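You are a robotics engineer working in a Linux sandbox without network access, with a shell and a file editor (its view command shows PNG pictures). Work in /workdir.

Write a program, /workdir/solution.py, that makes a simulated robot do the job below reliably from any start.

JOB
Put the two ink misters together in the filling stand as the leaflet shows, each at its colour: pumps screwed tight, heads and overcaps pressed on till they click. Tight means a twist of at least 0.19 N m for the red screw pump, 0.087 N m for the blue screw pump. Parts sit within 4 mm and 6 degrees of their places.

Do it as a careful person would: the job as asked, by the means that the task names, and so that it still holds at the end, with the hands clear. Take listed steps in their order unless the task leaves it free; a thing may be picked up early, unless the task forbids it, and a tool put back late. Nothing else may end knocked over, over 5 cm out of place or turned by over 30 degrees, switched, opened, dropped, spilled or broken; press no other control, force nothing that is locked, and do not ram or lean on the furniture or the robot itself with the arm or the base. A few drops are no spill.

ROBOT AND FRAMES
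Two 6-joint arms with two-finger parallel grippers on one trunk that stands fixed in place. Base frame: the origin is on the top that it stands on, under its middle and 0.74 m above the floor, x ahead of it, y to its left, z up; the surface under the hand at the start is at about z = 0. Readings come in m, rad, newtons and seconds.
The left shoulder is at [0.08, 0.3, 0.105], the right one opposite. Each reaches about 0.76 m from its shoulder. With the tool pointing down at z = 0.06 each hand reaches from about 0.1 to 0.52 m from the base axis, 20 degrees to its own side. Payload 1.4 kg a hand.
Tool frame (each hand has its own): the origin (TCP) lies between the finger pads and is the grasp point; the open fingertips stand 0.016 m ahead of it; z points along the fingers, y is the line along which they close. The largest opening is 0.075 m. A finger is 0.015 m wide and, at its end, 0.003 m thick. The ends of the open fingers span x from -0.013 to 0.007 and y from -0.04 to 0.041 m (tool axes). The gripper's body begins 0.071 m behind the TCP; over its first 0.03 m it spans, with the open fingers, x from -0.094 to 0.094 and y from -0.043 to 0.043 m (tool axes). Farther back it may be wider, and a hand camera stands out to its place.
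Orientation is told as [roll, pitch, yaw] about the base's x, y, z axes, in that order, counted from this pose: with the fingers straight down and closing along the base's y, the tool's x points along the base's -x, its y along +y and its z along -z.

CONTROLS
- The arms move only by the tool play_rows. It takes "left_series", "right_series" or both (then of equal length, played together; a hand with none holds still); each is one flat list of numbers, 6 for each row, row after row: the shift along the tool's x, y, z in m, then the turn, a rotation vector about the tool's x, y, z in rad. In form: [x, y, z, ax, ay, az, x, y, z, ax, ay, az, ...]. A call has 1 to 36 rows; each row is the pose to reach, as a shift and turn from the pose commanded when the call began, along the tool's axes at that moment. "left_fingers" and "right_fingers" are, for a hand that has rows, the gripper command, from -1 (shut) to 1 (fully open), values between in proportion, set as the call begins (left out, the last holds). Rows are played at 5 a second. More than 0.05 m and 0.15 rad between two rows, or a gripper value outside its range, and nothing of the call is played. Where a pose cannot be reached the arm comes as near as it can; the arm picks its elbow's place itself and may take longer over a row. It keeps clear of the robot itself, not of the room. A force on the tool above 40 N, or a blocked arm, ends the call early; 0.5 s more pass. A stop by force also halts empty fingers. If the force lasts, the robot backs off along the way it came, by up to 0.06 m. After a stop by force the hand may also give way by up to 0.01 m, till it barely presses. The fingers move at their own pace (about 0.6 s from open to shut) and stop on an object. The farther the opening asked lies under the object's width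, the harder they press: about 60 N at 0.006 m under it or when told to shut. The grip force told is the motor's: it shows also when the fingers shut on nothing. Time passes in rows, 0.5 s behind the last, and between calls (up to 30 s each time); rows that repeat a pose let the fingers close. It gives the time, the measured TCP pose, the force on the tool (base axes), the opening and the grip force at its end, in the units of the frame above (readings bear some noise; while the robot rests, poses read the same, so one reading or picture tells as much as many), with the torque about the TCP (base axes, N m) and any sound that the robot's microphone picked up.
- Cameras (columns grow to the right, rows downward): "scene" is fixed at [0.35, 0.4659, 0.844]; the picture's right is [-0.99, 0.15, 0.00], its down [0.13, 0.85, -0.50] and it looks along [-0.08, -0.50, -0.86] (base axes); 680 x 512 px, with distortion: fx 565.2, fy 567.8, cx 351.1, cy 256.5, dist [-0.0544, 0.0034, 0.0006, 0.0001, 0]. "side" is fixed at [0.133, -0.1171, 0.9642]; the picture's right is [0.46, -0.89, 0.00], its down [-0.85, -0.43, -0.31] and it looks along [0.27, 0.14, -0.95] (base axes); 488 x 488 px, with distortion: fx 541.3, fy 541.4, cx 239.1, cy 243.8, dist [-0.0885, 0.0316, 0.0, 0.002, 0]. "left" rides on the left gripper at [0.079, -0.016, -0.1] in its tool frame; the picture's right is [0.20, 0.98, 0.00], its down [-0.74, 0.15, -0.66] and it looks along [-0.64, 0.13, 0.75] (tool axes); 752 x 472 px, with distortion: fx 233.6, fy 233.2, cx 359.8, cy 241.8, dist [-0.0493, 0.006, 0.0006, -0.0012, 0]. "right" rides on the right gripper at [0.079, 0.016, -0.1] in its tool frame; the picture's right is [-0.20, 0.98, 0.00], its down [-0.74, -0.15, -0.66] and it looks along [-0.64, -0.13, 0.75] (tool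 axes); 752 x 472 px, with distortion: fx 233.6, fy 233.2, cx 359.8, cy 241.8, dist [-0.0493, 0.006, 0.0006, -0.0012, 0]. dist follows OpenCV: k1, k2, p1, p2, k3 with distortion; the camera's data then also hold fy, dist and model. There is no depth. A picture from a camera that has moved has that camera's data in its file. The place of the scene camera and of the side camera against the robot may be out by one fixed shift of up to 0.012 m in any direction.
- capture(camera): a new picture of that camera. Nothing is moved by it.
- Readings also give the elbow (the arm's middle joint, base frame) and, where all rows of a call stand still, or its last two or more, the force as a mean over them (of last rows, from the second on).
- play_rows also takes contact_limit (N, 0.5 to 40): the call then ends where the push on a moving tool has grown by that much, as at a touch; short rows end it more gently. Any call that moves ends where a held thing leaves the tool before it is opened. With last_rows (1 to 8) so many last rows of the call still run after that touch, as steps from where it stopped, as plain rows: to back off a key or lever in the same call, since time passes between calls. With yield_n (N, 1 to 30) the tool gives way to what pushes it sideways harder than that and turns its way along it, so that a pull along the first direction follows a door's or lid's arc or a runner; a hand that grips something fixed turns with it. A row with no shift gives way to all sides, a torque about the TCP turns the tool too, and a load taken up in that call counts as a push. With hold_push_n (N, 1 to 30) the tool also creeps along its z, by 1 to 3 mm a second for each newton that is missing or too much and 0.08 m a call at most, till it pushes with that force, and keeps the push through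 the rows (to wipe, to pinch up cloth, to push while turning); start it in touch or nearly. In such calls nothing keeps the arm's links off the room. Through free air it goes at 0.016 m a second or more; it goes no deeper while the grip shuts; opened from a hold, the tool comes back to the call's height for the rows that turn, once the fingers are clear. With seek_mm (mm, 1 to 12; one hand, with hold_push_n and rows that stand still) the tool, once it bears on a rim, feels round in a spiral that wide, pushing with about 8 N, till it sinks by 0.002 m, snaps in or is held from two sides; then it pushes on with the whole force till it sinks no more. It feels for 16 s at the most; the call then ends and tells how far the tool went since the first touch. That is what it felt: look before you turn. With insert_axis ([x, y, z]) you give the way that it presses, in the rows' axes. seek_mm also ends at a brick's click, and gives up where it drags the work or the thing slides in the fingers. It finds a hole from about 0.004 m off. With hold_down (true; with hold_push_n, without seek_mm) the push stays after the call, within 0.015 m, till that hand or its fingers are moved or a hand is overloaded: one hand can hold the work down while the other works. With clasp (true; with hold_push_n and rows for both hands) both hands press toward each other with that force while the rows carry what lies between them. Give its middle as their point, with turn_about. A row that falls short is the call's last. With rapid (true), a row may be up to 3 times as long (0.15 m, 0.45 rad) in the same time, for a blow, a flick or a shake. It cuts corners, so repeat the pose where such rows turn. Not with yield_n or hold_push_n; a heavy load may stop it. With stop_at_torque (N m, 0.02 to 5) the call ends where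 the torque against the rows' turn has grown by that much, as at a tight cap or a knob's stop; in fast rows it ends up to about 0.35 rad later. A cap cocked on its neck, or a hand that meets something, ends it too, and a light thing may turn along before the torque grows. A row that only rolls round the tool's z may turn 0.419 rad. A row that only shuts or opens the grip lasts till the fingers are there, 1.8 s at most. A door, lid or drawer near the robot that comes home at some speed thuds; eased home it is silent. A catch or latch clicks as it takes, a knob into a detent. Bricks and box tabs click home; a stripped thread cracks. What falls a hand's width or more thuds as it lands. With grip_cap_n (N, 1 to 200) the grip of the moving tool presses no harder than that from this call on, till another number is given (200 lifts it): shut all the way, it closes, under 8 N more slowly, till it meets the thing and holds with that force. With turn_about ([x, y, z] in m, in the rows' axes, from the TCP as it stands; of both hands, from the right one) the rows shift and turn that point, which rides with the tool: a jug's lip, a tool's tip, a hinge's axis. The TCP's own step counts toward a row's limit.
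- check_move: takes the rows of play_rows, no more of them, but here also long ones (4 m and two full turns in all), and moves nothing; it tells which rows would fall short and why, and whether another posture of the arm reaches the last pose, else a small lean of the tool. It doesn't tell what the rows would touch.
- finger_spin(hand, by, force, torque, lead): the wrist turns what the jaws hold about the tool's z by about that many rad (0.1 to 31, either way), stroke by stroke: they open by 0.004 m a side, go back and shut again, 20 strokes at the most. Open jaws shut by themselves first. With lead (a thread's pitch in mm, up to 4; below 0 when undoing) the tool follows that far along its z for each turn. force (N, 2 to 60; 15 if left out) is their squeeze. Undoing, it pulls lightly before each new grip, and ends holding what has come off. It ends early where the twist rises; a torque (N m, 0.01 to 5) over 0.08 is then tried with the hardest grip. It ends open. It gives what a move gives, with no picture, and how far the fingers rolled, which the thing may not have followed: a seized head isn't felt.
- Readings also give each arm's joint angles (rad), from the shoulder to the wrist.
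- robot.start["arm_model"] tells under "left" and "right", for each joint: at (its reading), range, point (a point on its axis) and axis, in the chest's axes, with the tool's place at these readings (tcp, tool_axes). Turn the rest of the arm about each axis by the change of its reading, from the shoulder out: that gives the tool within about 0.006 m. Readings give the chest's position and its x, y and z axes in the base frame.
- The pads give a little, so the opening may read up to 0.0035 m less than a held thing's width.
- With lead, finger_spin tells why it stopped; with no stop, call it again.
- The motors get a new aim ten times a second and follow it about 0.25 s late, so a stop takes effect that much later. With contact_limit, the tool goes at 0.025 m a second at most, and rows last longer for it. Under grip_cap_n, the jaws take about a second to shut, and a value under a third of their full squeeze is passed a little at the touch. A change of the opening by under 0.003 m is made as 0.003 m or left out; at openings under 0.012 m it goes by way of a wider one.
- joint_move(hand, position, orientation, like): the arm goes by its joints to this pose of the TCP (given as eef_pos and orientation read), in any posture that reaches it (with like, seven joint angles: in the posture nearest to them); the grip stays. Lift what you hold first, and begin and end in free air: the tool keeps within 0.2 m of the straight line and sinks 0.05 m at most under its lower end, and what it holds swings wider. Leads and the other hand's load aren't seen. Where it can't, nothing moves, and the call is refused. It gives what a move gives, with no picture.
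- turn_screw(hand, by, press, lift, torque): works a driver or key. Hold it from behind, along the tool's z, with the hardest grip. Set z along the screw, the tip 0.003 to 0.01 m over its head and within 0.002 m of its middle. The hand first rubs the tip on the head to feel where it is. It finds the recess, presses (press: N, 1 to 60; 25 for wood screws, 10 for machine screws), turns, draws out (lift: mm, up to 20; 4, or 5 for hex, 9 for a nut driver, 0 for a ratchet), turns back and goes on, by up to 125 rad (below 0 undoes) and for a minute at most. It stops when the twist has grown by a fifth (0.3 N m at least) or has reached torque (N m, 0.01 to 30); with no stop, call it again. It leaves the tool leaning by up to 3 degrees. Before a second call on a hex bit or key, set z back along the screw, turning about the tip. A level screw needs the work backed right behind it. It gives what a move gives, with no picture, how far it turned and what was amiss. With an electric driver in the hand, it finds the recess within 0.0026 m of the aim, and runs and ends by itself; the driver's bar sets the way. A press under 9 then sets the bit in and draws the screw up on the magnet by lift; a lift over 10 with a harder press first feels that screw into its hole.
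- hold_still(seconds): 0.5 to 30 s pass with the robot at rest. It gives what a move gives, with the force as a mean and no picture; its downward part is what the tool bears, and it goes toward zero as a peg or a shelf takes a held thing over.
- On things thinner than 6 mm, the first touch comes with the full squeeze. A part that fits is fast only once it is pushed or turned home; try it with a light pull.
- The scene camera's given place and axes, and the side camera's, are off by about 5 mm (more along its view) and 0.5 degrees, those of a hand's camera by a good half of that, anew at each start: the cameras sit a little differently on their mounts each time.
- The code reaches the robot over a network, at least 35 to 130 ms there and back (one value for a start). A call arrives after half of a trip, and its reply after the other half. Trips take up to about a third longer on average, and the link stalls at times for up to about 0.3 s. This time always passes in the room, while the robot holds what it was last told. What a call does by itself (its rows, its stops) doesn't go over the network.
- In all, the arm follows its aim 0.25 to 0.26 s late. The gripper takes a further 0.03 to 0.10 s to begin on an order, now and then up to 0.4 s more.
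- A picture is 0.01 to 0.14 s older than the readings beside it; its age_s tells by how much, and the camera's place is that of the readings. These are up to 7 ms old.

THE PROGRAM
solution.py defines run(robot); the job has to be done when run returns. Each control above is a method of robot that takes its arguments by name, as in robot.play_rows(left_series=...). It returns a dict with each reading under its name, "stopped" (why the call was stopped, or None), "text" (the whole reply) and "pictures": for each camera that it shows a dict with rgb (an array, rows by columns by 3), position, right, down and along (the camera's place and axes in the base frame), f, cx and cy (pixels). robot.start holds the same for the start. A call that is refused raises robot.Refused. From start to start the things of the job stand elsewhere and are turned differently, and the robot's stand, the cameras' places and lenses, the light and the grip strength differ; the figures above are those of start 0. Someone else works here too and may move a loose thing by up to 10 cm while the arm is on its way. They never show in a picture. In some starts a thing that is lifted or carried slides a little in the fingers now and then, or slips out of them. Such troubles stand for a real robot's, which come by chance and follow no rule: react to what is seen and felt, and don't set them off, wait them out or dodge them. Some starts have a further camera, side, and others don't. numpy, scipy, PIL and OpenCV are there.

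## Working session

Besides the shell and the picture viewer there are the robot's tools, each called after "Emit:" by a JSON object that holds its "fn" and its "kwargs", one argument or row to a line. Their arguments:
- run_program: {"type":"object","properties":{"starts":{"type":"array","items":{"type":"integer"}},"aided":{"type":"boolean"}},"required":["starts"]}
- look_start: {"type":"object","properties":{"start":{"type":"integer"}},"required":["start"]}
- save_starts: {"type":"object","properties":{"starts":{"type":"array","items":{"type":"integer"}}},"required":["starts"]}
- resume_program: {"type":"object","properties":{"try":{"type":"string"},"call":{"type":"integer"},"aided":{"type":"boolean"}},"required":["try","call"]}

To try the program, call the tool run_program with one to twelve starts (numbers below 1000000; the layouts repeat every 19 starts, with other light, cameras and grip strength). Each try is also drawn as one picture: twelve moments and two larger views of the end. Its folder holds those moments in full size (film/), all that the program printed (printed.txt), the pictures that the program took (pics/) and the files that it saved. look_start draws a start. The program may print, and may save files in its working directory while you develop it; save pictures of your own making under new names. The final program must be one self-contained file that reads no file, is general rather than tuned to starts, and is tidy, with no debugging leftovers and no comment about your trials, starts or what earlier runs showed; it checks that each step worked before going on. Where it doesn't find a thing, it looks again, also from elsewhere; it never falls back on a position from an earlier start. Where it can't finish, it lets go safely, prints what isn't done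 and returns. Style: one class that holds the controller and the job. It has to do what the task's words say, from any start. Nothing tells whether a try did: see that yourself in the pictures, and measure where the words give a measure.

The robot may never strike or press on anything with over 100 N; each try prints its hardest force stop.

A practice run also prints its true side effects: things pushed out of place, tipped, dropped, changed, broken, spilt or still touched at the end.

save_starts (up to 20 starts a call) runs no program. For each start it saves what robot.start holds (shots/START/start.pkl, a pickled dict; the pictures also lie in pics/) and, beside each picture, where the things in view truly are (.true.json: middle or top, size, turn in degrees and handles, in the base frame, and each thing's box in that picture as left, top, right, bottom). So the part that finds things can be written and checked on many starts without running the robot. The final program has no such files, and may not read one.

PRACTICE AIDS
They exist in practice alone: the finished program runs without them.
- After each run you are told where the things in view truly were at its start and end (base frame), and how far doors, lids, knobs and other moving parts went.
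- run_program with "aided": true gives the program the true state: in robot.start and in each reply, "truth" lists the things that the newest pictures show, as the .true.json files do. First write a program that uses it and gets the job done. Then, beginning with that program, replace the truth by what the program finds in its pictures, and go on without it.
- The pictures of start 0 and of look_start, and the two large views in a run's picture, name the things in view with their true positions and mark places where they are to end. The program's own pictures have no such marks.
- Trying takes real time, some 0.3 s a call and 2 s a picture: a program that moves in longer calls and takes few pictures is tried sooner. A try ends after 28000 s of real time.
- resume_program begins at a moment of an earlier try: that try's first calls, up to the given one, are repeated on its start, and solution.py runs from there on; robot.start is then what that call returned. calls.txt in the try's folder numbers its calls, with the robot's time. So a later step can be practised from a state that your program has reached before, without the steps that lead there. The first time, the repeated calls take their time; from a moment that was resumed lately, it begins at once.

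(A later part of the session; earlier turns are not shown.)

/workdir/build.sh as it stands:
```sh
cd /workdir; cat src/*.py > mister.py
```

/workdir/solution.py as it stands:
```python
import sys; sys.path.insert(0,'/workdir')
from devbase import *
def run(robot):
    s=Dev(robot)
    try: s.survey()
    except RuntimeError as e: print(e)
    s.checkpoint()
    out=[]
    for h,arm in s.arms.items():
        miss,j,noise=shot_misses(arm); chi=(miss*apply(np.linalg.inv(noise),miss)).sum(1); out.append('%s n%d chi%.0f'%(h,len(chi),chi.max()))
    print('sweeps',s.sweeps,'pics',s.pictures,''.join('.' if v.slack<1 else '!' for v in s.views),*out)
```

```bash
cd /workdir && cp cand_v103.py solution.py; cat src/30_shapes.py src/40_seeing.py
```

```text
# ---------------------------------------------------------------- shapes (given in mm)

def convex(points, tint=None, edged=None):
    points = np.asarray(points, float) / 1000
    hull, centre = ConvexHull(points), (points.min(0) + points.max(0)) / 2
    return Record(points=points, planes=np.unique(hull.equations.round(7), axis=0), centre=centre, tint=tint,
                  radius=np.linalg.norm(points - centre, axis=1).max(), girth=np.sqrt(hull.area / 4 / np.pi),
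                  edged=bool(tint) if edged is None else edged)


def lathe(tint, *profile, x=0, edged=None):
    angles = np.arange(24) * np.pi / 12
    return convex([(x + r * np.cos(a), r * np.sin(a), h) for h, r in profile for a in angles], tint, edged)


def block(tint, xs, ys, zs):
    return convex([(x, y, z) for x in xs for y in ys for z in zs], tint)


def finger(*sections):
    """A piece of a finger from sections of (z, far edge, thickness); its pad is the plane y = 0."""
    return convex([(x, y, z) for z, far, thick in sections for x in (7, far) for y in (0, thick)])


SHAPES = {
    "bottle": [lathe("ink", (0, 17), (33.4, 17), edged=False), lathe(None, (33.4, 17.1), (57.3, 17.1), edged=True),
               lathe("ink", (57.3, 17), (67, 17), (70, 15.8), (74, 10)), lathe("ink", (74, 9.7), (86, 9.7))],
    "pump": [lathe("ink", (0.3, 13.5), (13.5, 13.5)), lathe("ink", (13.5, 9.5), (21.5, 9.5)),
             lathe(None, (21.5, 4), (30, 2)), lathe(None, (-63, 2), (0, 4))],
    "head": [lathe("ink", (0.4, 7.2), (11, 7.2), (13.4, 6.6))],
    "cap": [lathe("ink", (0, 12.4), (1, 12.8), (29.6, 12.8), (30.8, 12))],
    "stand": [block("wood", (-85, 85), (-40, 40), (4.3, 30)), block("red", (-63, -27), (-35, -19), (30, 30.5)),
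              block("blue", (27, 63), (-35, -19), (30, 30.5))],
    "rack": [block(None, (-75, 75), (-35, 35), (0, 6)), block(None, (-75, 75), (-20, 20), (68, 74)),
             block(None, (-75, -67), (-20, 20), (6, 68)), block(None, (67, 75), (-20, 20), (6, 68))],
    "board": [block(None, (-170, 170), (-420, 420), (0, 8))],
    "leaflet": [convex([(x, y, z) for x, z in ((172, 0), (313, 265), (600, 265), (600, 0)) for y in (-900, 900)])],
    "table": [block(None, (-300, 900), (-900, 900), (-90, 0)), lathe(None, (0, 60), (900, 60))],
    "base": [lathe(None, (0, 60), (150, 60))],
    "finger": [finger((16, -7, 3), (0, -20, 8), (-20, -42, 16), (-40, -62, 28)),
               finger((-40, -62, 28), (-55, -94, 38), (-70, -94, 38))],
    "hand": [block(None, (-94, 7), (-45, 45), (-93, -66)), lathe(None, (-190, 31), (-93, 31), x=-44),
             block(None, (-15, 80), (-22, 22), (-128, -112)), block(None, (82, 100), (-32, 32), (-135, -101))],
}
# How a thing can rest: the tilt of its axis, the height of its origin, and how many turns about the vertical to try.
RESTS = {"bottle": ((0, 0, 1), (np.pi / 2, 0.017, 16)), "pump": ((0, 0, 1), (np.pi / 2, 0.0135, 12)),
         "head": ((0, 0, 1), (np.pi / 2, 0.007, 5)), "cap": ((0, 0, 1), (np.pi / 2, 0.013, 5)), "stand": ((0, 0, 60),)}
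FINGER_SIDES = (np.eye(3), np.diag([1.0, -1.0, 1.0]))


def make_thing(kind, colour=None, t=None, r=np.eye(3)):
    """missed is the number of the view from which on its place is unknown; facing tells that its ends are told apart;
    joined, that it is counted as a piece of its bottle; tried lists the grips and pushes that didn't do."""
    return Record(kind=kind, colour=colour, pieces=SHAPES[kind], t=t, r=r, missed=1 if t is None else None, since=0,
                  facing=kind not in SMALL, clicked=False, seated=False, joined=False, tried=[], put_off=0)


def moved(thing, t, r):
    return Record(**{**vars(thing), "t": t, "r": r})


def plumb(thing):
    return thing.r[2, 2] > 0.996


def aslant(thing):
    return 0.05 < abs(thing.r[2, 2]) < 0.9


def lowest(thing):
    return min((piece.points @ thing.r[2]).min() for piece in thing.pieces) + thing.t[2]


def laid(thing, spot, r):
    """The thing on a spot of the board."""
    return moved(thing, np.r_[spot[:2], MAT_Z - lowest(moved(thing, np.zeros(3), r))], r)


def relative(thing, p, r):
    """A thing's pose in the frame of what carries it."""
    return Record(thing=thing, t=(thing.t - p) @ r, r=r.T @ thing.r)


def carried(held, p, r):
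    """Where a thing is when what carries it has this pose."""
    return moved(held.thing, p + r @ held.t, r @ held.r)


def gripper_things(p, r, opening):
    return [make_thing("hand", None, p, r)] + [make_thing("finger", None, p + r @ side[1] * opening / 2, r @ side)
                                               for side in FINGER_SIDES]


def mount(view, arm):
    """Notes in a view the pose of the tool that carries its camera, and the gripper that hides a part of it."""
    r = view.r @ (turn(arm.errors[33:]) @ view.shot.mount_r).T
    view.tool = view.t - r @ (view.shot.mount_t + arm.errors[30:33]), r
    view.gripper = gripper_things(*view.tool, view.opening)


def square_in_fingers(held):
    """The shut pads set a part's axis along them or square to them."""
    axis, size = held.r[:, 2], PARTS[held.thing.kind]
    by_ends = abs(axis[1]) > 0.7
    wanted = unit(axis * ([0, 1, 0] if by_ends else [1, 0, 1]))
    pivot = (size.length / 2 if by_ends else size.height) * UP
    middle = held.t + held.r @ pivot
    held.r = turn(np.cross(axis, wanted)) @ held.r
    held.t = middle - held.r @ pivot


def name_of(thing):
    return f"{thing.colour} {thing.kind}" if thing.colour else thing.kind


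def middle_of(thing):
    return thing.t + thing.r @ np.mean([piece.centre for piece in thing.pieces if piece.edged], 0)


def tint_of(thing, piece):
    return thing.colour if piece.tint == "ink" else piece.tint


def cast(things, origin, directions):
    """For each line of sight: how far it runs, and the piece and the tint that it meets."""
    depth = np.full(len(directions), np.inf)
    pieces, tints = np.zeros(len(directions), int), np.full(len(directions), "", "U4")
    for thing in things:
        o, d = (origin - thing.t) @ thing.r, directions @ thing.r
        for piece in thing.pieces:
            way = piece.centre - o
            near = np.flatnonzero(way @ way - np.maximum(d @ way, 0) ** 2 < piece.radius ** 2)
            if len(near):
                rate = d[near] @ piece.planes[:, :3].T
                reach = -(piece.planes @ np.r_[o, 1]) / np.where(np.abs(rate) < 1e-9, 1e-9, rate)
                enter = np.where(rate < 0, reach, 0).max(1)
                hit = (enter < np.minimum(np.where(rate >= 0, reach, 9).min(1), depth[near])) & (enter > 0)
                near = near[hit]
                depth[near], pieces[near], tints[near] = enter[hit], id(piece), tint_of(thing, piece) or ""
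    return Record(depths=depth, pieces=pieces, tints=tints)


def clearance(things, points, enough=0.03):
    """How far (at least) each point is from the things, up to enough."""
    flat = points.reshape(-1, 3)
    gaps = np.full(len(flat), enough)
    for thing in things:
        corners = np.vstack([piece.points for piece in thing.pieces]) @ thing.r.T + thing.t
        near = np.flatnonzero(((flat > corners.min(0) - enough) & (flat < corners.max(0) + enough)).all(1))
        local = (flat[near] - thing.t) @ thing.r
        for piece in thing.pieces:
            close = ((local > piece.points.min(0) - enough) & (local < piece.points.max(0) + enough)).all(1)
            gap = (local[close] @ piece.planes[:, :3].T + piece.planes[:, 3]).max(1)
            gaps[near[close]] = np.minimum(gaps[near[close]], gap)
    return gaps.reshape(points.shape[:-1])


# ---------------------------------------------------------------- finding things by their outlines

TINTS = {"red": np.float32([0.55, -1, 0.45]), "blue": np.float32([0, -1, 1]), "wood": np.float32([0.35, 0.3, -0.65])}
# In pixels: how far inside its true outline a tint seems to end, and the reaches of a wide search for edges.
EDGE_BIAS, WIDE = 0.3, (9, 6, 4, 3, 2)


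def tinge(rgb, tint):
    """How strongly colours show a tint; above 0.2 they are of it."""
    return rgb @ TINTS[tint] / (rgb.mean(-1) + 12)


def glancing(piece, points, eye):
    """Which points lie on the far rim of an end that is seen so flatly that it loses its tint in the shade."""
    sights, offsets = unit(eye - points), points - piece.centre
    ends = np.sign(offsets[:, 2]) * (np.abs(offsets[:, 2]) > np.ptp(piece.points[:, 2]) / 2 - 0.0013)
    return (0 < ends * sights[:, 2]) & (ends * sights[:, 2] < 0.55) & ((offsets * sights)[:, :2].sum(1) < -0.002)


def outline(view, thing, others):
    """Points on the thing's visible colour edges (in its own frame), with their tints and outward normals. A bottle
    is known by its top; only from close behind its foot is it known by its lower body."""
    eye, found = (view.t - thing.t) @ thing.r, []
    behind = thing.kind == "bottle" and eye[2] < 0 and np.linalg.norm(eye) < 0.15
    shaded = behind or thing.kind != "bottle" and np.linalg.norm(middle_of(thing) - view.tool[0]) < 0.028
    for piece in thing.pieces:
        c = (piece.points - eye) @ thing.r.T @ view.r
        if piece.edged == behind or c[:, 2].min() < 0.015:
            continue
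        flat = c[:, :2] / c[:, 2:] * view.lens[0, 0]
        ring = cv2.convexHull(flat.astype(np.float32), returnPoints=False)[:, 0]
        ring = np.r_[ring, ring[0]]
        sides = np.diff(flat[ring], axis=0)
        marks = np.r_[0, np.cumsum(np.linalg.norm(sides, axis=1))]
        if cv2.contourArea(flat[ring].astype(np.float32)) < 1.4 * marks[-1]:
            continue
        wanted = np.arange(0.5, marks[-1], max(2.0, marks[-1] / 60))
        points = np.stack([np.interp(wanted, marks, piece.points[ring, i]) for i in range(3)], 1)
        outward = unit(sides[np.searchsorted(marks, wanted) - 1])[:, ::-1] * [1, -1]
        kept = ~(shaded & glancing(piece, points, eye))
        found.append((points[kept], outward[kept], np.full(kept.sum(), id(piece))))
    if not found:
        return None
    points, outward, pieces = map(np.concatenate, zip(*found))
    c = (points - eye) @ thing.r.T @ view.r
    pixels, pixel = to_pixels(view, c), np.c_[outward, 0 * c[:, 0]] * c[:, 2:] / view.lens[0, 0]
    good = ((pixels > 6) & (pixels < np.array(view.rgb.shape[1::-1]) - 7)).all(1) & (np.abs(c[:, 0]) < 2 * c[:, 2])
    if good.sum() < 6:
        return None
    inner, outer = (cast([thing] + others + view.gripper, view.t, unit(c + k * pixel) @ view.r.T) for k in (-1, 3))
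    white = inner.tints == ""
    good &= (inner.pieces == pieces) & (outer.depths > np.linalg.norm(c, axis=1) - 0.012)
    good &= np.where(white, outer.tints == thing.colour, outer.tints != inner.tints)
    normals = unit(to_pixels(view, c + pixel[:, [1, 0, 2]] * [1, -1, 0]) - pixels)[:, ::-1] * [-1, 1]
    normals[white] *= -1
    tints = np.where(white, outer.tints, inner.tints)
    return Record(view=view, points=points[good], normals=normals[good], tints=tints[good]) if good.sum() >= 6 else None


def find_edges(edge, pixels, reach):
    """How far along each normal (pixels) the tint ends; NaN where it doesn't."""
    offsets = np.arange(-reach - 2.5, reach + 2.6, 0.5)
    rgb = sample(edge.view.smooth, pixels[:, None] + edge.normals[:, None] * offsets[:, None]).astype(np.float32)
    signal = np.einsum("nkc,nc->nk", rgb, np.array([TINTS[tint] for tint in edge.tints]))
    share = signal / (rgb.mean(-1) + 12)
    drop = signal[:, 3:-7] + signal[:, 4:-6] - signal[:, 6:-4] - signal[:, 7:-3]
    crossing = (share[:, 1:-9] > 0.2) & (share[:, 9:-1] < 0.55 * share[:, 1:-9])
    k = (drop * crossing / (1 + (offsets[5:-5] / reach) ** 2)).argmax(1)
    near = np.clip(k[:, None] + np.arange(-3, 4), 0, drop.shape[1] - 1)
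    weights = np.take_along_axis(drop, near, 1)
    weights = np.maximum(weights - 0.5 * weights.max(1, keepdims=True), 1e-9)
    return np.where(crossing.any(1), (offsets[5:-5][near] * weights).sum(1) / weights.sum(1) + EDGE_BIAS, np.nan)


def fit_thing(thing, views, others, doubt, reaches=(5, 3, 2)):
    """A copy of the thing with its outline drawn onto the edges in the views. doubt is the covariance of its pose;
    the copy's support is the share of the expected edges that were found, and crossed tells whether the lines of sight
    cross, so that its distance is known."""
    fit, stiffness, misses = Record(**vars(thing)), np.linalg.inv(doubt), []
    for k, reach in enumerate(reaches):
        if k % 2 == 0:
            edges = [edge for edge in (outline(view, fit, others) for view in views) if edge]
        for edge in edges:
            pixels = project(edge.view, edge.points @ fit.r.T + fit.t)
            edge.target = (pixels * edge.normals).sum(1) + find_edges(edge, pixels, reach)
        for _ in range(2):
            information, pull = stiffness.copy(), -stiffness @ np.r_[fit.t - thing.t, turn_of(fit.r @ thing.r.T)]
            misses = []
            for edge in edges:
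                view, lever = edge.view, edge.points @ fit.r.T
                along = (project(view, lever + fit.t + 1e-5 * np.eye(4, 3)[:, None]) * edge.normals).sum(-1)
                slope, miss = (along[:3] - along[3]).T / 1e-5, np.nan_to_num(edge.target - along[3], nan=99)
                j = np.c_[slope, np.cross(lever, slope), edge.normals, np.ones(len(miss))]
                weights = (1 + (1.5 * miss / reach) ** 2) ** -2
                h, g = j.T @ (j * weights[:, None]), j.T @ (weights * miss)
                own = np.linalg.inv(h[6:, 6:] + np.diag([view.slack ** -2 if views[1:] else 10.0] * 2 + [10.0]))
                information += h[:6, :6] - h[:6, 6:] @ own @ h[6:, :6]
                pull += g[:6] - h[:6, 6:] @ own @ g[6:]
                misses += list(miss - j[:, 6:] @ own @ g[6:] / 2)
            step = np.linalg.solve(information, pull)
            fit.t, fit.r = fit.t + step[:3], turn(step[3:]) @ fit.r
    sights = [unit(edge.view.t - fit.t) for edge in edges]
    fit.expected, fit.crossed = len(misses), any(a @ b < 0.98 for a, b in product(sights, sights))
    fit.support = np.exp(-np.square(misses) / 2).sum() / (len(misses) + 4)
    return fit


def resting_doubt(thing, shift=0.006):
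    """The covariance of a resting thing's pose."""
    upright = abs(thing.r[2, 2]) > 0.7 and thing.kind != "stand"
    sink, tilt = (0.001, 0.05) if aslant(thing) else (0.00005, 0.002 if thing.seated else 0.0005)
    return np.diag([shift, shift, sink, tilt, tilt, 0.01 if upright else 20 * shift]) ** 2


def pivoted(doubt, lever):
    """A pose's covariance, from that of a point that lies by lever away from its origin."""
    shift = np.eye(6)
    shift[:3, 3:] = np.cross(np.eye(3), lever)
    return shift @ doubt @ shift.T


def wedging_doubt():
    """The covariance of a bottle's pose that may have tipped in its hole."""
    return pivoted(np.diag([0.001, 0.001, 0.002, 0.08, 0.08, 0.01]) ** 2, 0.015 * UP)


def favoured(fit, freer):
    """The freer of two fits only if the views clearly favour it."""
    return freer if freer.support > fit.support + 0.1 else fit


def blobs(views, tint, known):
    """The patches of a tint that the known things don't explain, as (eye, directions, angular radii) of each view."""
    found = []
    for view in views:
        mask = tinge(view.smooth.astype(np.float32), tint) > 0.2
        explained = np.zeros_like(mask)
        explained[mask] = cast(known + view.gripper, view.t, rays(view, np.argwhere(mask)[:, ::-1])).tints == tint
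        _, _, stats, centres = cv2.connectedComponentsWithStats((mask & ~grow(explained, 2)).astype(np.uint8))
        big = np.flatnonzero(stats[1:, 4] >= 12) + 1
        directions = rays(view, centres[big])
        sizes = np.sqrt(stats[big, 4] / np.pi * (directions @ view.r[:, 2]) ** 3) / view.lens[0, 0]
        found += [(view.t, directions, sizes)] * bool(len(big))
    return found


def guesses(thing, views, known):
    """The resting poses of the thing that most views agree on."""
    pieces = [piece for piece in thing.pieces if piece.tint in ("ink", "red", "blue")]
    seen = {tint: blobs(views, tint, known) for tint in {tint_of(thing, piece) for piece in pieces}}
    level = [other for other in known if other.kind != "leaflet"]
    for tilt, height, turns in RESTS[thing.kind]:
        hangs = thing.kind == "pump" and not tilt
        floors = [RACK_Z] if hangs else [MAT_Z] if thing.kind == "stand" else [0, MAT_Z, 0.014, STAND_Z, RACK_Z]
        ts, rs, feet = [np.zeros((0, 3))], [], []
        spins = about(2, np.arange(turns) * 2 * np.pi / turns)
        for r, piece, floor in product(spins @ about(1, tilt), pieces[:2], floors):
            for eye, directions, _ in seen[tint_of(thing, piece)]:
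                rise = floor + height + r[2] @ piece.centre - eye[2]
                ts.append(eye + directions * rise / np.minimum(directions[:, 2:], -1e-3) - r @ piece.centre)
                rs += [r] * len(directions)
                feet += [MAT_Z if hangs else floor] * len(directions)
        ts, rs = np.concatenate(ts), np.reshape(rs, (-1, 3, 3))
        middles = ts + rs @ pieces[0].centre
        good = clearance(level, np.c_[middles[:, :2], np.array(feet) - 0.001], 0.001) < 0
        good &= (clearance(known, middles, 0.001) > 0) & (np.abs(middles[:, :2] - [0.35, 0]) < [0.3, 0.62]).all(1)
        ts, rs = ts[good], rs[good]
        votes = np.zeros(len(ts))
        for piece in pieces:
            for eye, directions, sizes in seen[tint_of(thing, piece)]:
                ways = ts + rs @ piece.centre - eye
                far = np.linalg.norm(ways, axis=1, keepdims=True)
                aside = (far ** 2 - (ways @ directions.T) ** 2) / (0.002 + 0.4 * piece.girth) ** 2
                votes += np.exp(-aside - (np.log(sizes * far / piece.girth + 0.1) / 0.45) ** 2).max(1)
        for _ in range(5 if turns == 1 else 12):
            if not len(votes) or votes.max() < 0.02:
                break
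            k = votes.argmax()
            votes[(np.linalg.norm(ts - ts[k], axis=1) < 0.008) & (np.abs(rs - rs[k]).max((1, 2)) < 0.2)] = 0
            yield make_thing(thing.kind, thing.colour, ts[k], rs[k])


def best_views(thing, views, others, count):
    edges = [edge for edge in (outline(view, thing, others) for view in views) if edge]
    edges.sort(key=lambda edge: -len(edge.points) / np.linalg.norm(edge.view.t - thing.t) / edge.view.slack)
    return [edge.view for edge in edges[:count]]


def leaning(fit, views, known):
    """A part fitted anew, free to lean and to rise."""
    if fit.kind == "stand" or not fit.crossed:
        return fit
    doubt = pivoted(np.diag([0.004] * 3 + [0.2] * 3) ** 2, middle_of(fit) - fit.t)
    return fit_thing(fit, best_views(fit, views, known, 8), known, doubt, (8, 6, 5, 4, 3, 2))


def search(thing, views, known):
    """Fits of the thing at the resting poses whose outlines the views show best."""
    fits = [fit_thing(guess, best_views(guess, views, known, 5), known, resting_doubt(guess), (8, 6, 4, 3))
            for guess in guesses(thing, views, known)]
    return [fit_thing(fit, best_views(fit, views, known, 8), known, resting_doubt(fit))
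            for fit in fits if fit.support > 0.25]


def best_fit(fits):
    return max(fits, key=lambda fit: fit.support, default=None)


def find_board(views):
    """The middle of the grey board."""
    xs, ys = np.arange(0, 0.7, 0.004), np.arange(-0.75, 0.75, 0.004)
    cells = np.stack(np.broadcast_arrays(xs[:, None], ys, MAT_Z), -1)
    votes, counts = np.zeros(cells.shape[:2]), np.full(cells.shape[:2], 0.5)
    for view in views:
        pixels = project(view, cells)
        rgb = sample(view.smooth, pixels).astype(np.float32)
        seen = (rgb.max(-1) > 0) & (pixels[..., 1] < view.lens[1, 2]) & ((cells - view.t) @ view.r[:, 2] > 0.05)
        votes += seen * np.where(tinge(rgb, "wood") > 0.1, -1, 1)
        counts += seen
    cover = cv2.boxFilter(votes / counts, -1, (211, 85), borderType=cv2.BORDER_CONSTANT)
    i, j = np.unravel_index(cover.argmax(), cover.shape)
    return np.array([xs[i], ys[j], 0])


def hollowness(thing, views, others):
    """Evidence (-2 to 2) that the foot of a cap or head is its open end: in its weakest colour, a hollow is much darker
    than the rim round it."""
    part, (inside, rim, limit), evidence = PARTS[thing.kind], HOLLOWS[thing.kind], 0.0
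    face = (about(2, np.arange(16) * np.pi / 8)[:, 0] * np.r_[inside, rim][:, None, None] * part.width).reshape(-1, 3)
    for sign, height in ((1, 0), (-1, part.length)):
        points, votes, weights = (face + height * UP) @ thing.r.T + thing.t, 0.0, 0.0
        for view in views:
            far, facing = np.linalg.norm(points - view.t, axis=1), sign * unit(points[0] - view.t) @ thing.r[:, 2]
            size, rgb = facing * part.width / far[0] * view.lens[0, 0], sample(view.smooth, project(view, points))
            if (facing > 0.4 and size > 9 and rgb.max(1).min() > 0
                    and (cast(others + view.gripper, view.t, unit(points - view.t)).depths > far).all()):
                weakest, weight = rgb.min(1) + 2.0, min(size / (0.4 * part.width * 1000 + 5), 1.5) ** 2
                ratio = np.percentile(weakest[:-16], 12) / np.median(weakest[-16:])
                votes, weights = votes + weight * np.clip(np.log(limit / ratio) / 0.5, -1, 1), weights + weight
        evidence += sign * votes / max(weights, 1)
    return evidence
```

```bash
cd /workdir && sh build.sh && awk 'length>120' mister.py | wc -l; python3 -m pyflakes mister.py 2>&1 | head; python3 -c "import ast;ast.parse(open('mister.py').read())"; cp mister.py cand_v110.py; rm -rf src_v110; cp -r src src_v110; cp mister.py solution.py; md5sum solution.py; wc solution.py
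```

```text
0
python3.13: No module named pyflakes
f41404d7564053dc1d071c5f22d595f9  solution.py
  1935  12655 102093 solution.py
```

Emit:
{"fn": "run_program", "kwargs": {
  "starts": [107,96,97,98]
}}

```text
start 107: the program ran to its end; ended at 1356 s after 534 calls; force stops 0; side effects: none; picture: runs/111_start107/film.png
truly, at the start (base frame, m): filling stand middle [0.294, 0.094, 0.023], turned -20.0 degrees; red spray bottle middle [0.439, 0.13, 0.051], turned -59.0 degrees; blue spray bottle middle [0.415, 0.356, 0.051], turned 101.0 degrees; red screw pump middle [0.425, -0.123, 0.066], turned -90.0 degrees; red spray head middle [0.346, -0.001, 0.015], turned -10.0 degrees; red overcap middle [0.348, 0.306, 0.021], turned -67.0 degrees; blue screw pump middle [0.425, -0.057, 0.066], turned -90.0 degrees; blue spray head middle [0.345, 0.201, 0.015], turned -63.0 degrees; blue overcap middle [0.432, 0.016, 0.021], turned 178.0 degrees; mister project board middle [0.355, 0.15, 0.004], turned -90.0 degrees; pump rack middle [0.425, -0.09, 0.045], turned -90.0 degrees; mister leaflet middle [0.625, 0.15, 0.133], turned -90.0 degrees; folded teal t-shirt middle [0.326, -0.654, 0.01], turned -91.0 degrees; folded teal t-shirt middle [0.321, -0.659, 0.03], turned -89.0 degrees
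truly, at the end (base frame, m): filling stand middle [0.294, 0.094, 0.023], turned -20.0 degrees; red spray bottle middle [0.256, 0.117, 0.055], turned 108.0 degrees; blue spray bottle middle [0.34, 0.085, 0.055], turned -127.0 degrees; red screw pump middle [0.256, 0.117, 0.072], turned 134.0 degrees; red spray head middle [0.256, 0.117, 0.121], turned 49.0 degrees; red overcap middle [0.256, 0.117, 0.12], turned 98.0 degrees; blue screw pump middle [0.34, 0.085, 0.072], turned 114.0 degrees; blue spray head middle [0.34, 0.085, 0.121], turned -64.0 degrees; blue overcap middle [0.34, 0.085, 0.12], turned -169.0 degrees; mister project board middle [0.355, 0.15, 0.004], turned -90.0 degrees; folded teal t-shirt middle [0.321, -0.659, 0.03], turned -89.0 degrees; folded teal t-shirt middle [0.326, -0.654, 0.01], turned -91.0 degrees; pump rack middle [0.425, -0.09, 0.045], turned -90.0 degrees; mister leaflet middle [0.625, 0.15, 0.133], turned -90.0 degrees
Both misters are put together.

start 96: the program ran to its end; ended at 1375 s after 522 calls; force stops 0; side effects: none; picture: runs/111_start96/film.png
truly, at the start (base frame, m): filling stand middle [0.327, 0.037, 0.023], turned 106.0 degrees; red spray bottle middle [0.474, -0.098, 0.051], turned 9.0 degrees; blue spray bottle middle [0.459, 0.044, 0.051], turned -99.0 degrees; red screw pump middle [0.425, -0.223, 0.066], turned -90.0 degrees; red spray head middle [0.305, -0.118, 0.015], turned -69.0 degrees; red overcap middle [0.366, 0.247, 0.021], turned 118.0 degrees; blue screw pump middle [0.425, -0.157, 0.066], turned -90.0 degrees; blue spray head middle [0.38, 0.203, 0.015], turned 24.0 degrees; blue overcap middle [0.456, -0.041, 0.021], turned 136.0 degrees; pump rack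 middle [0.425, -0.19, 0.045], turned -90.0 degrees; mister project board middle [0.355, 0.05, 0.004], turned -90.0 degrees; mister leaflet middle [0.625, 0.05, 0.133], turned -90.0 degrees
truly, at the end (base frame, m): filling stand middle [0.327, 0.037, 0.023], turned 106.0 degrees; red spray bottle middle [0.333, -0.008, 0.055], turned 87.0 degrees; blue spray bottle middle [0.308, 0.077, 0.055], turned 80.0 degrees; red screw pump middle [0.333, -0.008, 0.072], turned 5.0 degrees; red spray head middle [0.333, -0.008, 0.121], turned -99.0 degrees; red overcap middle [0.333, -0.008, 0.12], turned -159.0 degrees; blue screw pump middle [0.308, 0.077, 0.072], turned 131.0 degrees; blue spray head middle [0.308, 0.077, 0.121], turned 24.0 degrees; blue overcap middle [0.308, 0.077, 0.12], turned -159.0 degrees; pump rack middle [0.425, -0.19, 0.045], turned -90.0 degrees; mister project board middle [0.355, 0.05, 0.004], turned -90.0 degrees; folded teal t-shirt middle [0.321, -0.759, 0.03], turned -89.0 degrees; folded teal t-shirt middle [0.326, -0.754, 0.01], turned -91.0 degrees
Both misters are put together.

start 97: the program ran to its end; ended at 1299 s after 481 calls; force stops 0; side effects: none; picture: runs/111_start97/film.png
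truly, at the start (base frame, m): filling stand middle [0.291, 0.074, 0.023], turned 150.0 degrees; red spray bottle middle [0.455, 0.09, 0.051], turned -100.0 degrees; blue spray bottle middle [0.35, 0.264, 0.051], turned 82.0 degrees; red screw pump middle [0.425, -0.173, 0.066], turned -90.0 degrees; red spray head middle [0.282, -0.033, 0.015], turned -62.0 degrees; red overcap middle [0.367, 0.323, 0.021], turned 123.0 degrees; blue screw pump middle [0.425, -0.107, 0.066], turned -90.0 degrees; blue spray head middle [0.289, 0.206, 0.015], turned 41.0 degrees; blue overcap middle [0.455, 0.02, 0.024], turned -90.0 degrees; pump rack middle [0.425, -0.14, 0.045], turned -90.0 degrees; mister project board middle [0.355, 0.1, 0.004], turned -90.0 degrees; mister leaflet middle [0.625, 0.1, 0.133], turned -90.0 degrees; folded teal t-shirt middle [0.326, -0.704, 0.01], turned -91.0 degrees; folded teal t-shirt middle [0.321, -0.709, 0.03], turned -89.0 degrees
truly, at the end (base frame, m): filling stand middle [0.291, 0.074, 0.023], turned 150.0 degrees; red spray bottle middle [0.328, 0.045, 0.055], turned 70.0 degrees; blue spray bottle middle [0.249, 0.091, 0.055], turned -124.0 degrees; red screw pump middle [0.328, 0.045, 0.072], turned 132.0 degrees; red spray head middle [0.328, 0.045, 0.121], turned -71.0 degrees; red overcap middle [0.328, 0.045, 0.12], turned 90.0 degrees; blue screw pump middle [0.249, 0.091, 0.072], turned 125.0 degrees; blue spray head middle [0.249, 0.091, 0.121], turned 29.0 degrees; blue overcap middle [0.249, 0.091, 0.12], turned -100.0 degrees; pump rack middle [0.425, -0.14, 0.045], turned -90.0 degrees; mister project board middle [0.355, 0.1, 0.004], turned -90.0 degrees; folded teal t-shirt middle [0.321, -0.709, 0.03], turned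 -89.0 degrees; folded teal t-shirt middle [0.326, -0.704, 0.01], turned -91.0 degrees; mister leaflet middle [0.625, 0.1, 0.133], turned -90.0 degrees
Both misters are put together.

start 98: the program ran to its end; ended at 1344 s after 520 calls; force stops 0; side effects: none; picture: runs/111_start98/film.png
truly, at the start (base frame, m): filling stand middle [0.295, -0.027, 0.023], turned 88.0 degrees; red spray bottle middle [0.452, 0.161, 0.051], turned -93.0 degrees; blue spray bottle middle [0.393, 0.195, 0.051], turned 165.0 degrees; red screw pump middle [0.425, -0.273, 0.066], turned -90.0 degrees; red spray head middle [0.294, -0.166, 0.015], turned -176.0 degrees; red overcap middle [0.335, 0.2, 0.024], turned -90.0 degrees; blue screw pump middle [0.425, -0.207, 0.066], turned -90.0 degrees; blue spray head middle [0.33, 0.112, 0.015], turned -114.0 degrees; blue overcap middle [0.397, -0.045, 0.021], turned 1.0 degrees; pump rack middle [0.425, -0.24, 0.045], turned -90.0 degrees; mister project board middle [0.355, 0.0, 0.004], turned -90.0 degrees; mister leaflet middle [0.625, 0.0, 0.133], turned -90.0 degrees
truly, at the end (base frame, m): filling stand middle [0.295, -0.027, 0.023], turned 88.0 degrees; red spray bottle middle [0.285, -0.071, 0.055], turned 48.0 degrees; blue spray bottle middle [0.29, 0.018, 0.055], turned -45.0 degrees; red screw pump middle [0.285, -0.071, 0.072], turned 132.0 degrees; red spray head middle [0.285, -0.071, 0.121], turned -166.0 degrees; red overcap middle [0.285, -0.071, 0.12], turned -76.0 degrees; blue screw pump middle [0.29, 0.018, 0.072], turned 133.0 degrees; blue overcap middle [0.29, 0.018, 0.12], turned -176.0 degrees; pump rack middle [0.426, -0.24, 0.045], turned -90.0 degrees; mister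 project board middle [0.355, 0.0, 0.004], turned -90.0 degrees
Both misters are put together.
```

View /workdir/runs/111_start98/film.png

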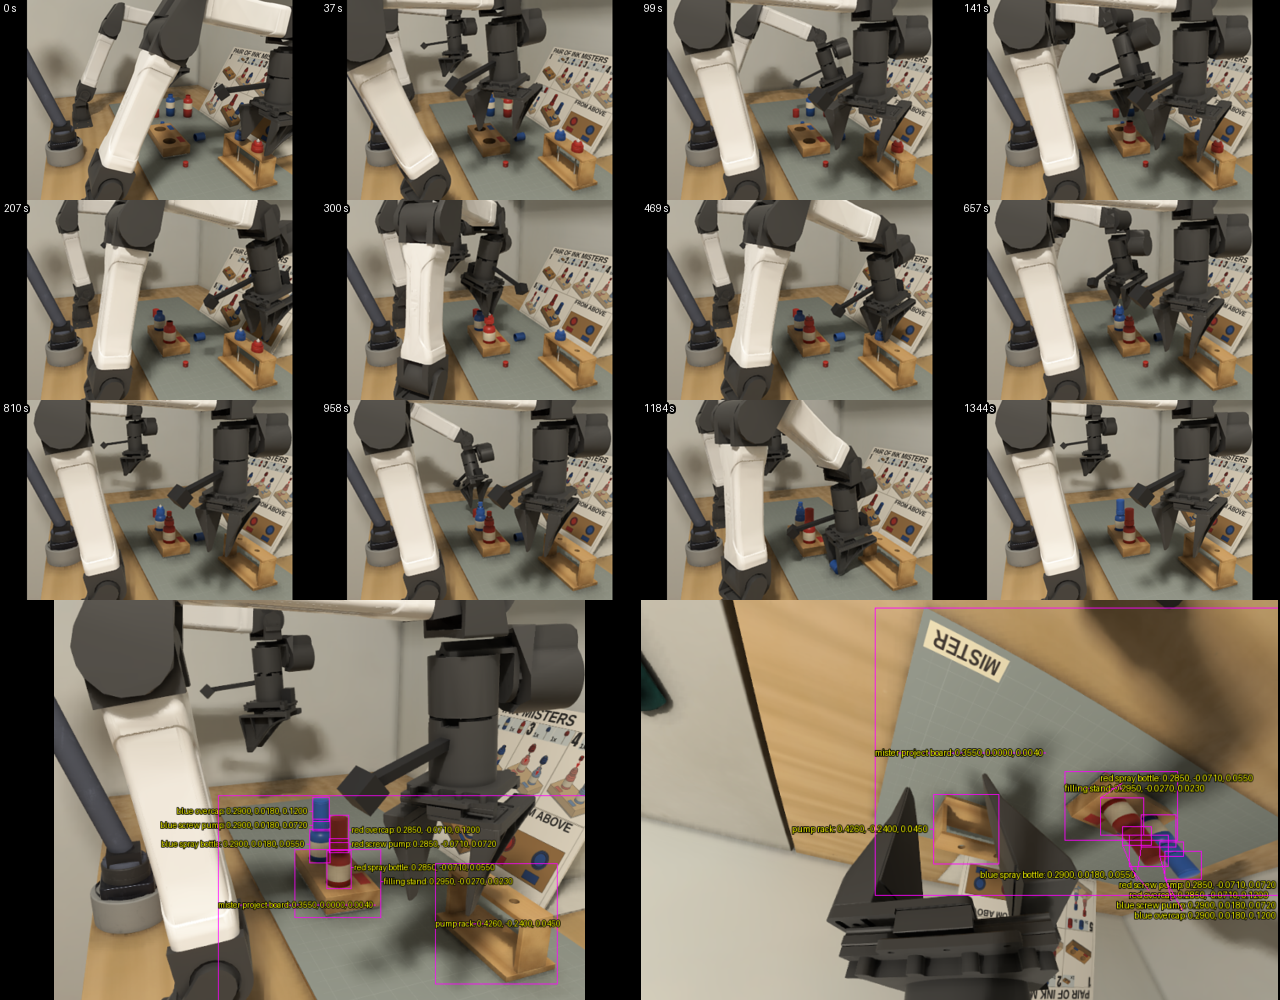

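```bash
cd /workdir && grep -n joint_move runs/111_start*/calls.txt | grep -v ":3:\|:5:"; ls runs/111_start98/pics | tail -30; cat ps.py
```

```text
529_right.json
529_right.png
533_right.json
533_right.png
535_right.json
535_right.png
537_right.json
537_right.png
540_right.json
540_right.png
546_right.json
546_right.png
550_right.json
550_right.png
552_right.json
552_right.png
553_right.json
553_right.png
557_right.json
557_right.png
559_right.json
559_right.png
562_right.json
562_right.png
565_right.json
565_right.png
570_right.json
570_right.png
578_right.json
578_right.png
from PIL import Image, ImageDraw
import sys,os
def sheet(run,ks,out='view/a.png',cols=3,w=600):
    ims=[]
    for k in ks:
        for h in ('left','right'):
            f=f'runs/{run}/pics/{k:03d}_{h}.png'
            if os.path.exists(f):
                im=Image.open(f).convert('RGB'); im=im.resize((w,int(w*im.height/im.width)))
                ImageDraw.Draw(im).text((5,5),f'{k} {h}',fill=(255,255,0)); ims.append(im)
    H=ims[0].height; rows=-(-len(ims)//cols)
    S=Image.new('RGB',(w*cols,H*rows))
    for i,im in enumerate(ims): S.paste(im,((i%cols)*w,(i//cols)*H))
    S.save(out)
if __name__=='__main__':
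    sheet(sys.argv[1],[int(a) for a in sys.argv[2:]])
```

```bash
cd /workdir && python3 ps.py 111_start98 535 537 540 546 550 552 && cat pz.py | head -30
```

```text
import sys,glob
from PIL import Image,ImageDraw
run=sys.argv[1]; ks=sys.argv[2:]
tiles=[]
for k in ks:
    f=glob.glob(f'/workdir/runs/{run}/pics/{int(k):03d}_*.png')[0]
    im=Image.open(f).convert('RGB').crop((280,130,440,270)).resize((400,350),Image.LANCZOS)
    im=im.point(lambda v:min(255,int(255*(v/255)**0.7)))
    ImageDraw.Draw(im).text((3,3),k,fill='yellow'); tiles.append(im)
W=5; H=(len(tiles)+W-1)//W
s=Image.new('RGB',(W*400,H*350))
for i,t in enumerate(tiles): s.paste(t,(i%W*400,i//W*350))
s.save('/workdir/view/a.png')
```

View /workdir/view/a.png

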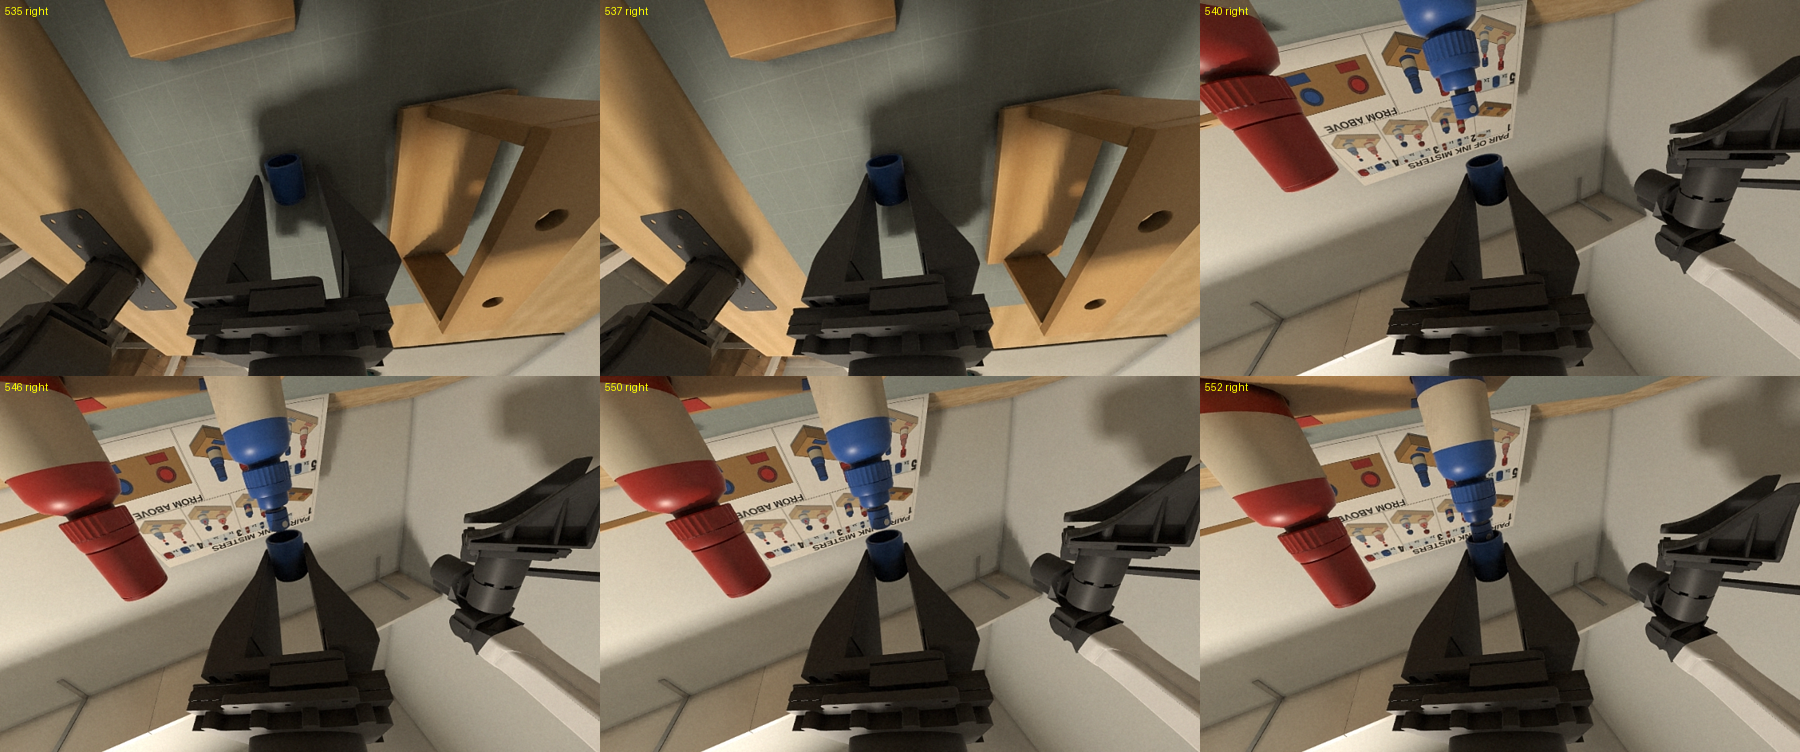

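Emit:
{"fn": "run_program", "kwargs": {
  "starts": [99,100,101,102]
}}

```text
start 99: the program ran to its end; ended at 1238 s after 489 calls; force stops 0; side effects: none; picture: runs/112_start99/film.png
truly, at the start (base frame, m): filling stand middle [0.275, 0.1, 0.023], turned -90.0 degrees; red spray bottle middle [0.401, 0.299, 0.051], turned -66.0 degrees; blue spray bottle middle [0.333, 0.106, 0.051], turned 1.0 degrees; red screw pump middle [0.375, -0.173, 0.066], turned -90.0 degrees; red spray head middle [0.258, -0.068, 0.015], turned 2.0 degrees; red overcap middle [0.331, 0.306, 0.021], turned -93.0 degrees; blue screw pump middle [0.375, -0.107, 0.066], turned -90.0 degrees; blue spray head middle [0.283, 0.248, 0.015], turned -70.0 degrees; blue overcap middle [0.367, 0.0, 0.021], turned -53.0 degrees; pump rack middle [0.375, -0.14, 0.045], turned -90.0 degrees; mister project board middle [0.305, 0.1, 0.004], turned -90.0 degrees; mister leaflet middle [0.575, 0.1, 0.133], turned -90.0 degrees; folded teal t-shirt middle [0.276, -0.704, 0.01], turned -91.0 degrees; folded teal t-shirt middle [0.271, -0.709, 0.03], turned -89.0 degrees
truly, at the end (base frame, m): filling stand middle [0.275, 0.1, 0.023], turned -90.0 degrees; red spray bottle middle [0.284, 0.144, 0.055], turned 77.0 degrees; blue spray bottle middle [0.284, 0.054, 0.055], turned 161.0 degrees; red screw pump middle [0.284, 0.144, 0.072], turned 134.0 degrees; red spray head middle [0.284, 0.144, 0.121], turned 31.0 degrees; red overcap middle [0.284, 0.144, 0.12], turned 110.0 degrees; blue screw pump middle [0.284, 0.054, 0.072], turned 117.0 degrees; blue spray head middle [0.284, 0.054, 0.121], turned -117.0 degrees; blue overcap middle [0.284, 0.054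, 0.12], turned -82.0 degrees; pump rack middle [0.375, -0.14, 0.045], turned -90.0 degrees; mister project board middle [0.305, 0.1, 0.004], turned -90.0 degrees; folded teal t-shirt middle [0.271, -0.709, 0.03], turned -89.0 degrees; folded teal t-shirt middle [0.276, -0.704, 0.01], turned -91.0 degrees; mister leaflet middle [0.575, 0.1, 0.133], turned -90.0 degrees
Both misters are put together.

start 100: the program ran to its end; ended at 1480 s after 563 calls; force stops 0; side effects: none; picture: runs/112_start100/film.png
truly, at the start (base frame, m): filling stand middle [0.327, 0.043, 0.023], turned 150.0 degrees; red spray bottle middle [0.308, 0.205, 0.051], turned -89.0 degrees; blue spray bottle middle [0.446, 0.169, 0.051], turned -132.0 degrees; red screw pump middle [0.41, -0.266, 0.066], turned -84.0 degrees; red spray head middle [0.374, -0.13, 0.015], turned -52.0 degrees; red overcap middle [0.355, 0.173, 0.021], turned -1.0 degrees; blue screw pump middle [0.413, -0.197, 0.066], turned -90.0 degrees; blue spray head middle [0.28, 0.157, 0.015], turned 14.0 degrees; blue overcap middle [0.405, -0.09, 0.021], turned 176.0 degrees; pump rack middle [0.413, -0.23, 0.045], turned -90.0 degrees; mister project board middle [0.343, 0.01, 0.004], turned -90.0 degrees; mister leaflet middle [0.628, 0.012, 0.133], turned -91.0 degrees
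truly, at the end (base frame, m): filling stand middle [0.327, 0.043, 0.023], turned 150.0 degrees; red spray bottle middle [0.363, 0.014, 0.055], turned 8.0 degrees; blue spray bottle middle [0.285, 0.059, 0.055], turned 14.0 degrees; red screw pump middle [0.363, 0.014, 0.072], turned 63.0 degrees; red spray head middle [0.363, 0.014, 0.121], turned -50.0 degrees; red overcap middle [0.363, 0.014, 0.12], turned 90.0 degrees; blue screw pump middle [0.285, 0.059, 0.072], turned 126.0 degrees; blue spray head middle [0.285, 0.059, 0.121], turned -25.0 degrees; blue overcap middle [0.285, 0.059, 0.12], turned 167.0 degrees; pump rack middle [0.413, -0.23, 0.045], turned -90.0 degrees; mister project board middle [0.343, 0.01, 0.004], turned -90.0 degrees
Both misters are put together.

start 101: the program ran to its end; ended at 1524 s after 552 calls; force stops 0; side effects: none; picture: runs/112_start101/film.png
truly, at the start (base frame, m): filling stand middle [0.325, 0.0, 0.023], turned -90.0 degrees; red spray bottle middle [0.46, 0.023, 0.051], turned -136.0 degrees; blue spray bottle middle [0.399, 0.195, 0.051], turned -1.0 degrees; red screw pump middle [0.425, -0.273, 0.066], turned -90.0 degrees; red spray head middle [0.301, -0.163, 0.015], turned -24.0 degrees; red overcap middle [0.319, 0.176, 0.021], turned -30.0 degrees; blue screw pump middle [0.425, -0.207, 0.066], turned -90.0 degrees; blue spray head middle [0.338, 0.115, 0.015], turned 17.0 degrees; blue overcap middle [0.389, -0.054, 0.021], turned 5.0 degrees; pump rack middle [0.425, -0.24, 0.045], turned -90.0 degrees; mister project board middle [0.355, 0.0, 0.004], turned -90.0 degrees; mister leaflet middle [0.629, 0.02, 0.133], turned -89.0 degrees
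truly, at the end (base frame, m): filling stand middle [0.325, 0.0, 0.023], turned -90.0 degrees; red spray bottle middle [0.332, 0.044, 0.055], turned 55.0 degrees; blue spray bottle middle [0.334, -0.044, 0.055], turned 157.0 degrees; red screw pump middle [0.332, 0.044, 0.072], turned 151.0 degrees; red spray head middle [0.332, 0.044, 0.121], turned -52.0 degrees; red overcap middle [0.332, 0.044, 0.12], turned 100.0 degrees; blue screw pump middle [0.334, -0.044, 0.072], turned 128.0 degrees; blue spray head middle [0.334, -0.044, 0.121], turned -54.0 degrees; blue overcap middle [0.334, -0.044, 0.12], turned -112.0 degrees; pump rack middle [0.425, -0.24, 0.045], turned -90.0 degrees; mister project board middle [0.355, 0.0, 0.004], turned -90.0 degrees
Both misters are put together.

start 102: the program ran to its end; ended at 1153 s after 456 calls; force stops 0; side effects: none; picture: runs/112_start102/film.png
truly, at the start (base frame, m): filling stand middle [0.282, 0.013, 0.023], turned 76.0 degrees; red spray bottle middle [0.383, 0.049, 0.051], turned 1.0 degrees; blue spray bottle middle [0.381, -0.02, 0.051], turned -155.0 degrees; red screw pump middle [0.425, -0.273, 0.066], turned -90.0 degrees; red spray head middle [0.281, -0.13, 0.015], turned -114.0 degrees; red overcap middle [0.285, 0.179, 0.021], turned -167.0 degrees; blue screw pump middle [0.425, -0.207, 0.066], turned -90.0 degrees; blue spray head middle [0.325, 0.13, 0.015], turned -90.0 degrees; blue overcap middle [0.481, -0.041, 0.021], turned 166.0 degrees; pump rack middle [0.425, -0.24, 0.045], turned -90.0 degrees; mister project board middle [0.355, 0.0, 0.004], turned -90.0 degrees; mister leaflet middle [0.625, 0.0, 0.133], turned -90.0 degrees
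truly, at the end (base frame, m): filling stand middle [0.282, 0.013, 0.023], turned 75.0 degrees; red spray bottle middle [0.262, -0.029, 0.055], turned -154.0 degrees; blue spray bottle middle [0.286, 0.058, 0.055], turned 31.0 degrees; red screw pump middle [0.262, -0.029, 0.072], turned 140.0 degrees; red spray head middle [0.262, -0.029, 0.121], turned -76.0 degrees; red overcap middle [0.262, -0.029, 0.12], turned -67.0 degrees; blue screw pump middle [0.286, 0.058, 0.072], turned 137.0 degrees; blue overcap middle [0.286, 0.058, 0.12], turned -168.0 degrees; pump rack middle [0.425, -0.24, 0.045], turned -90.0 degrees; mister project board middle [0.355, 0.0, 0.004], turned -90.0 degrees
Both misters are put together.
```

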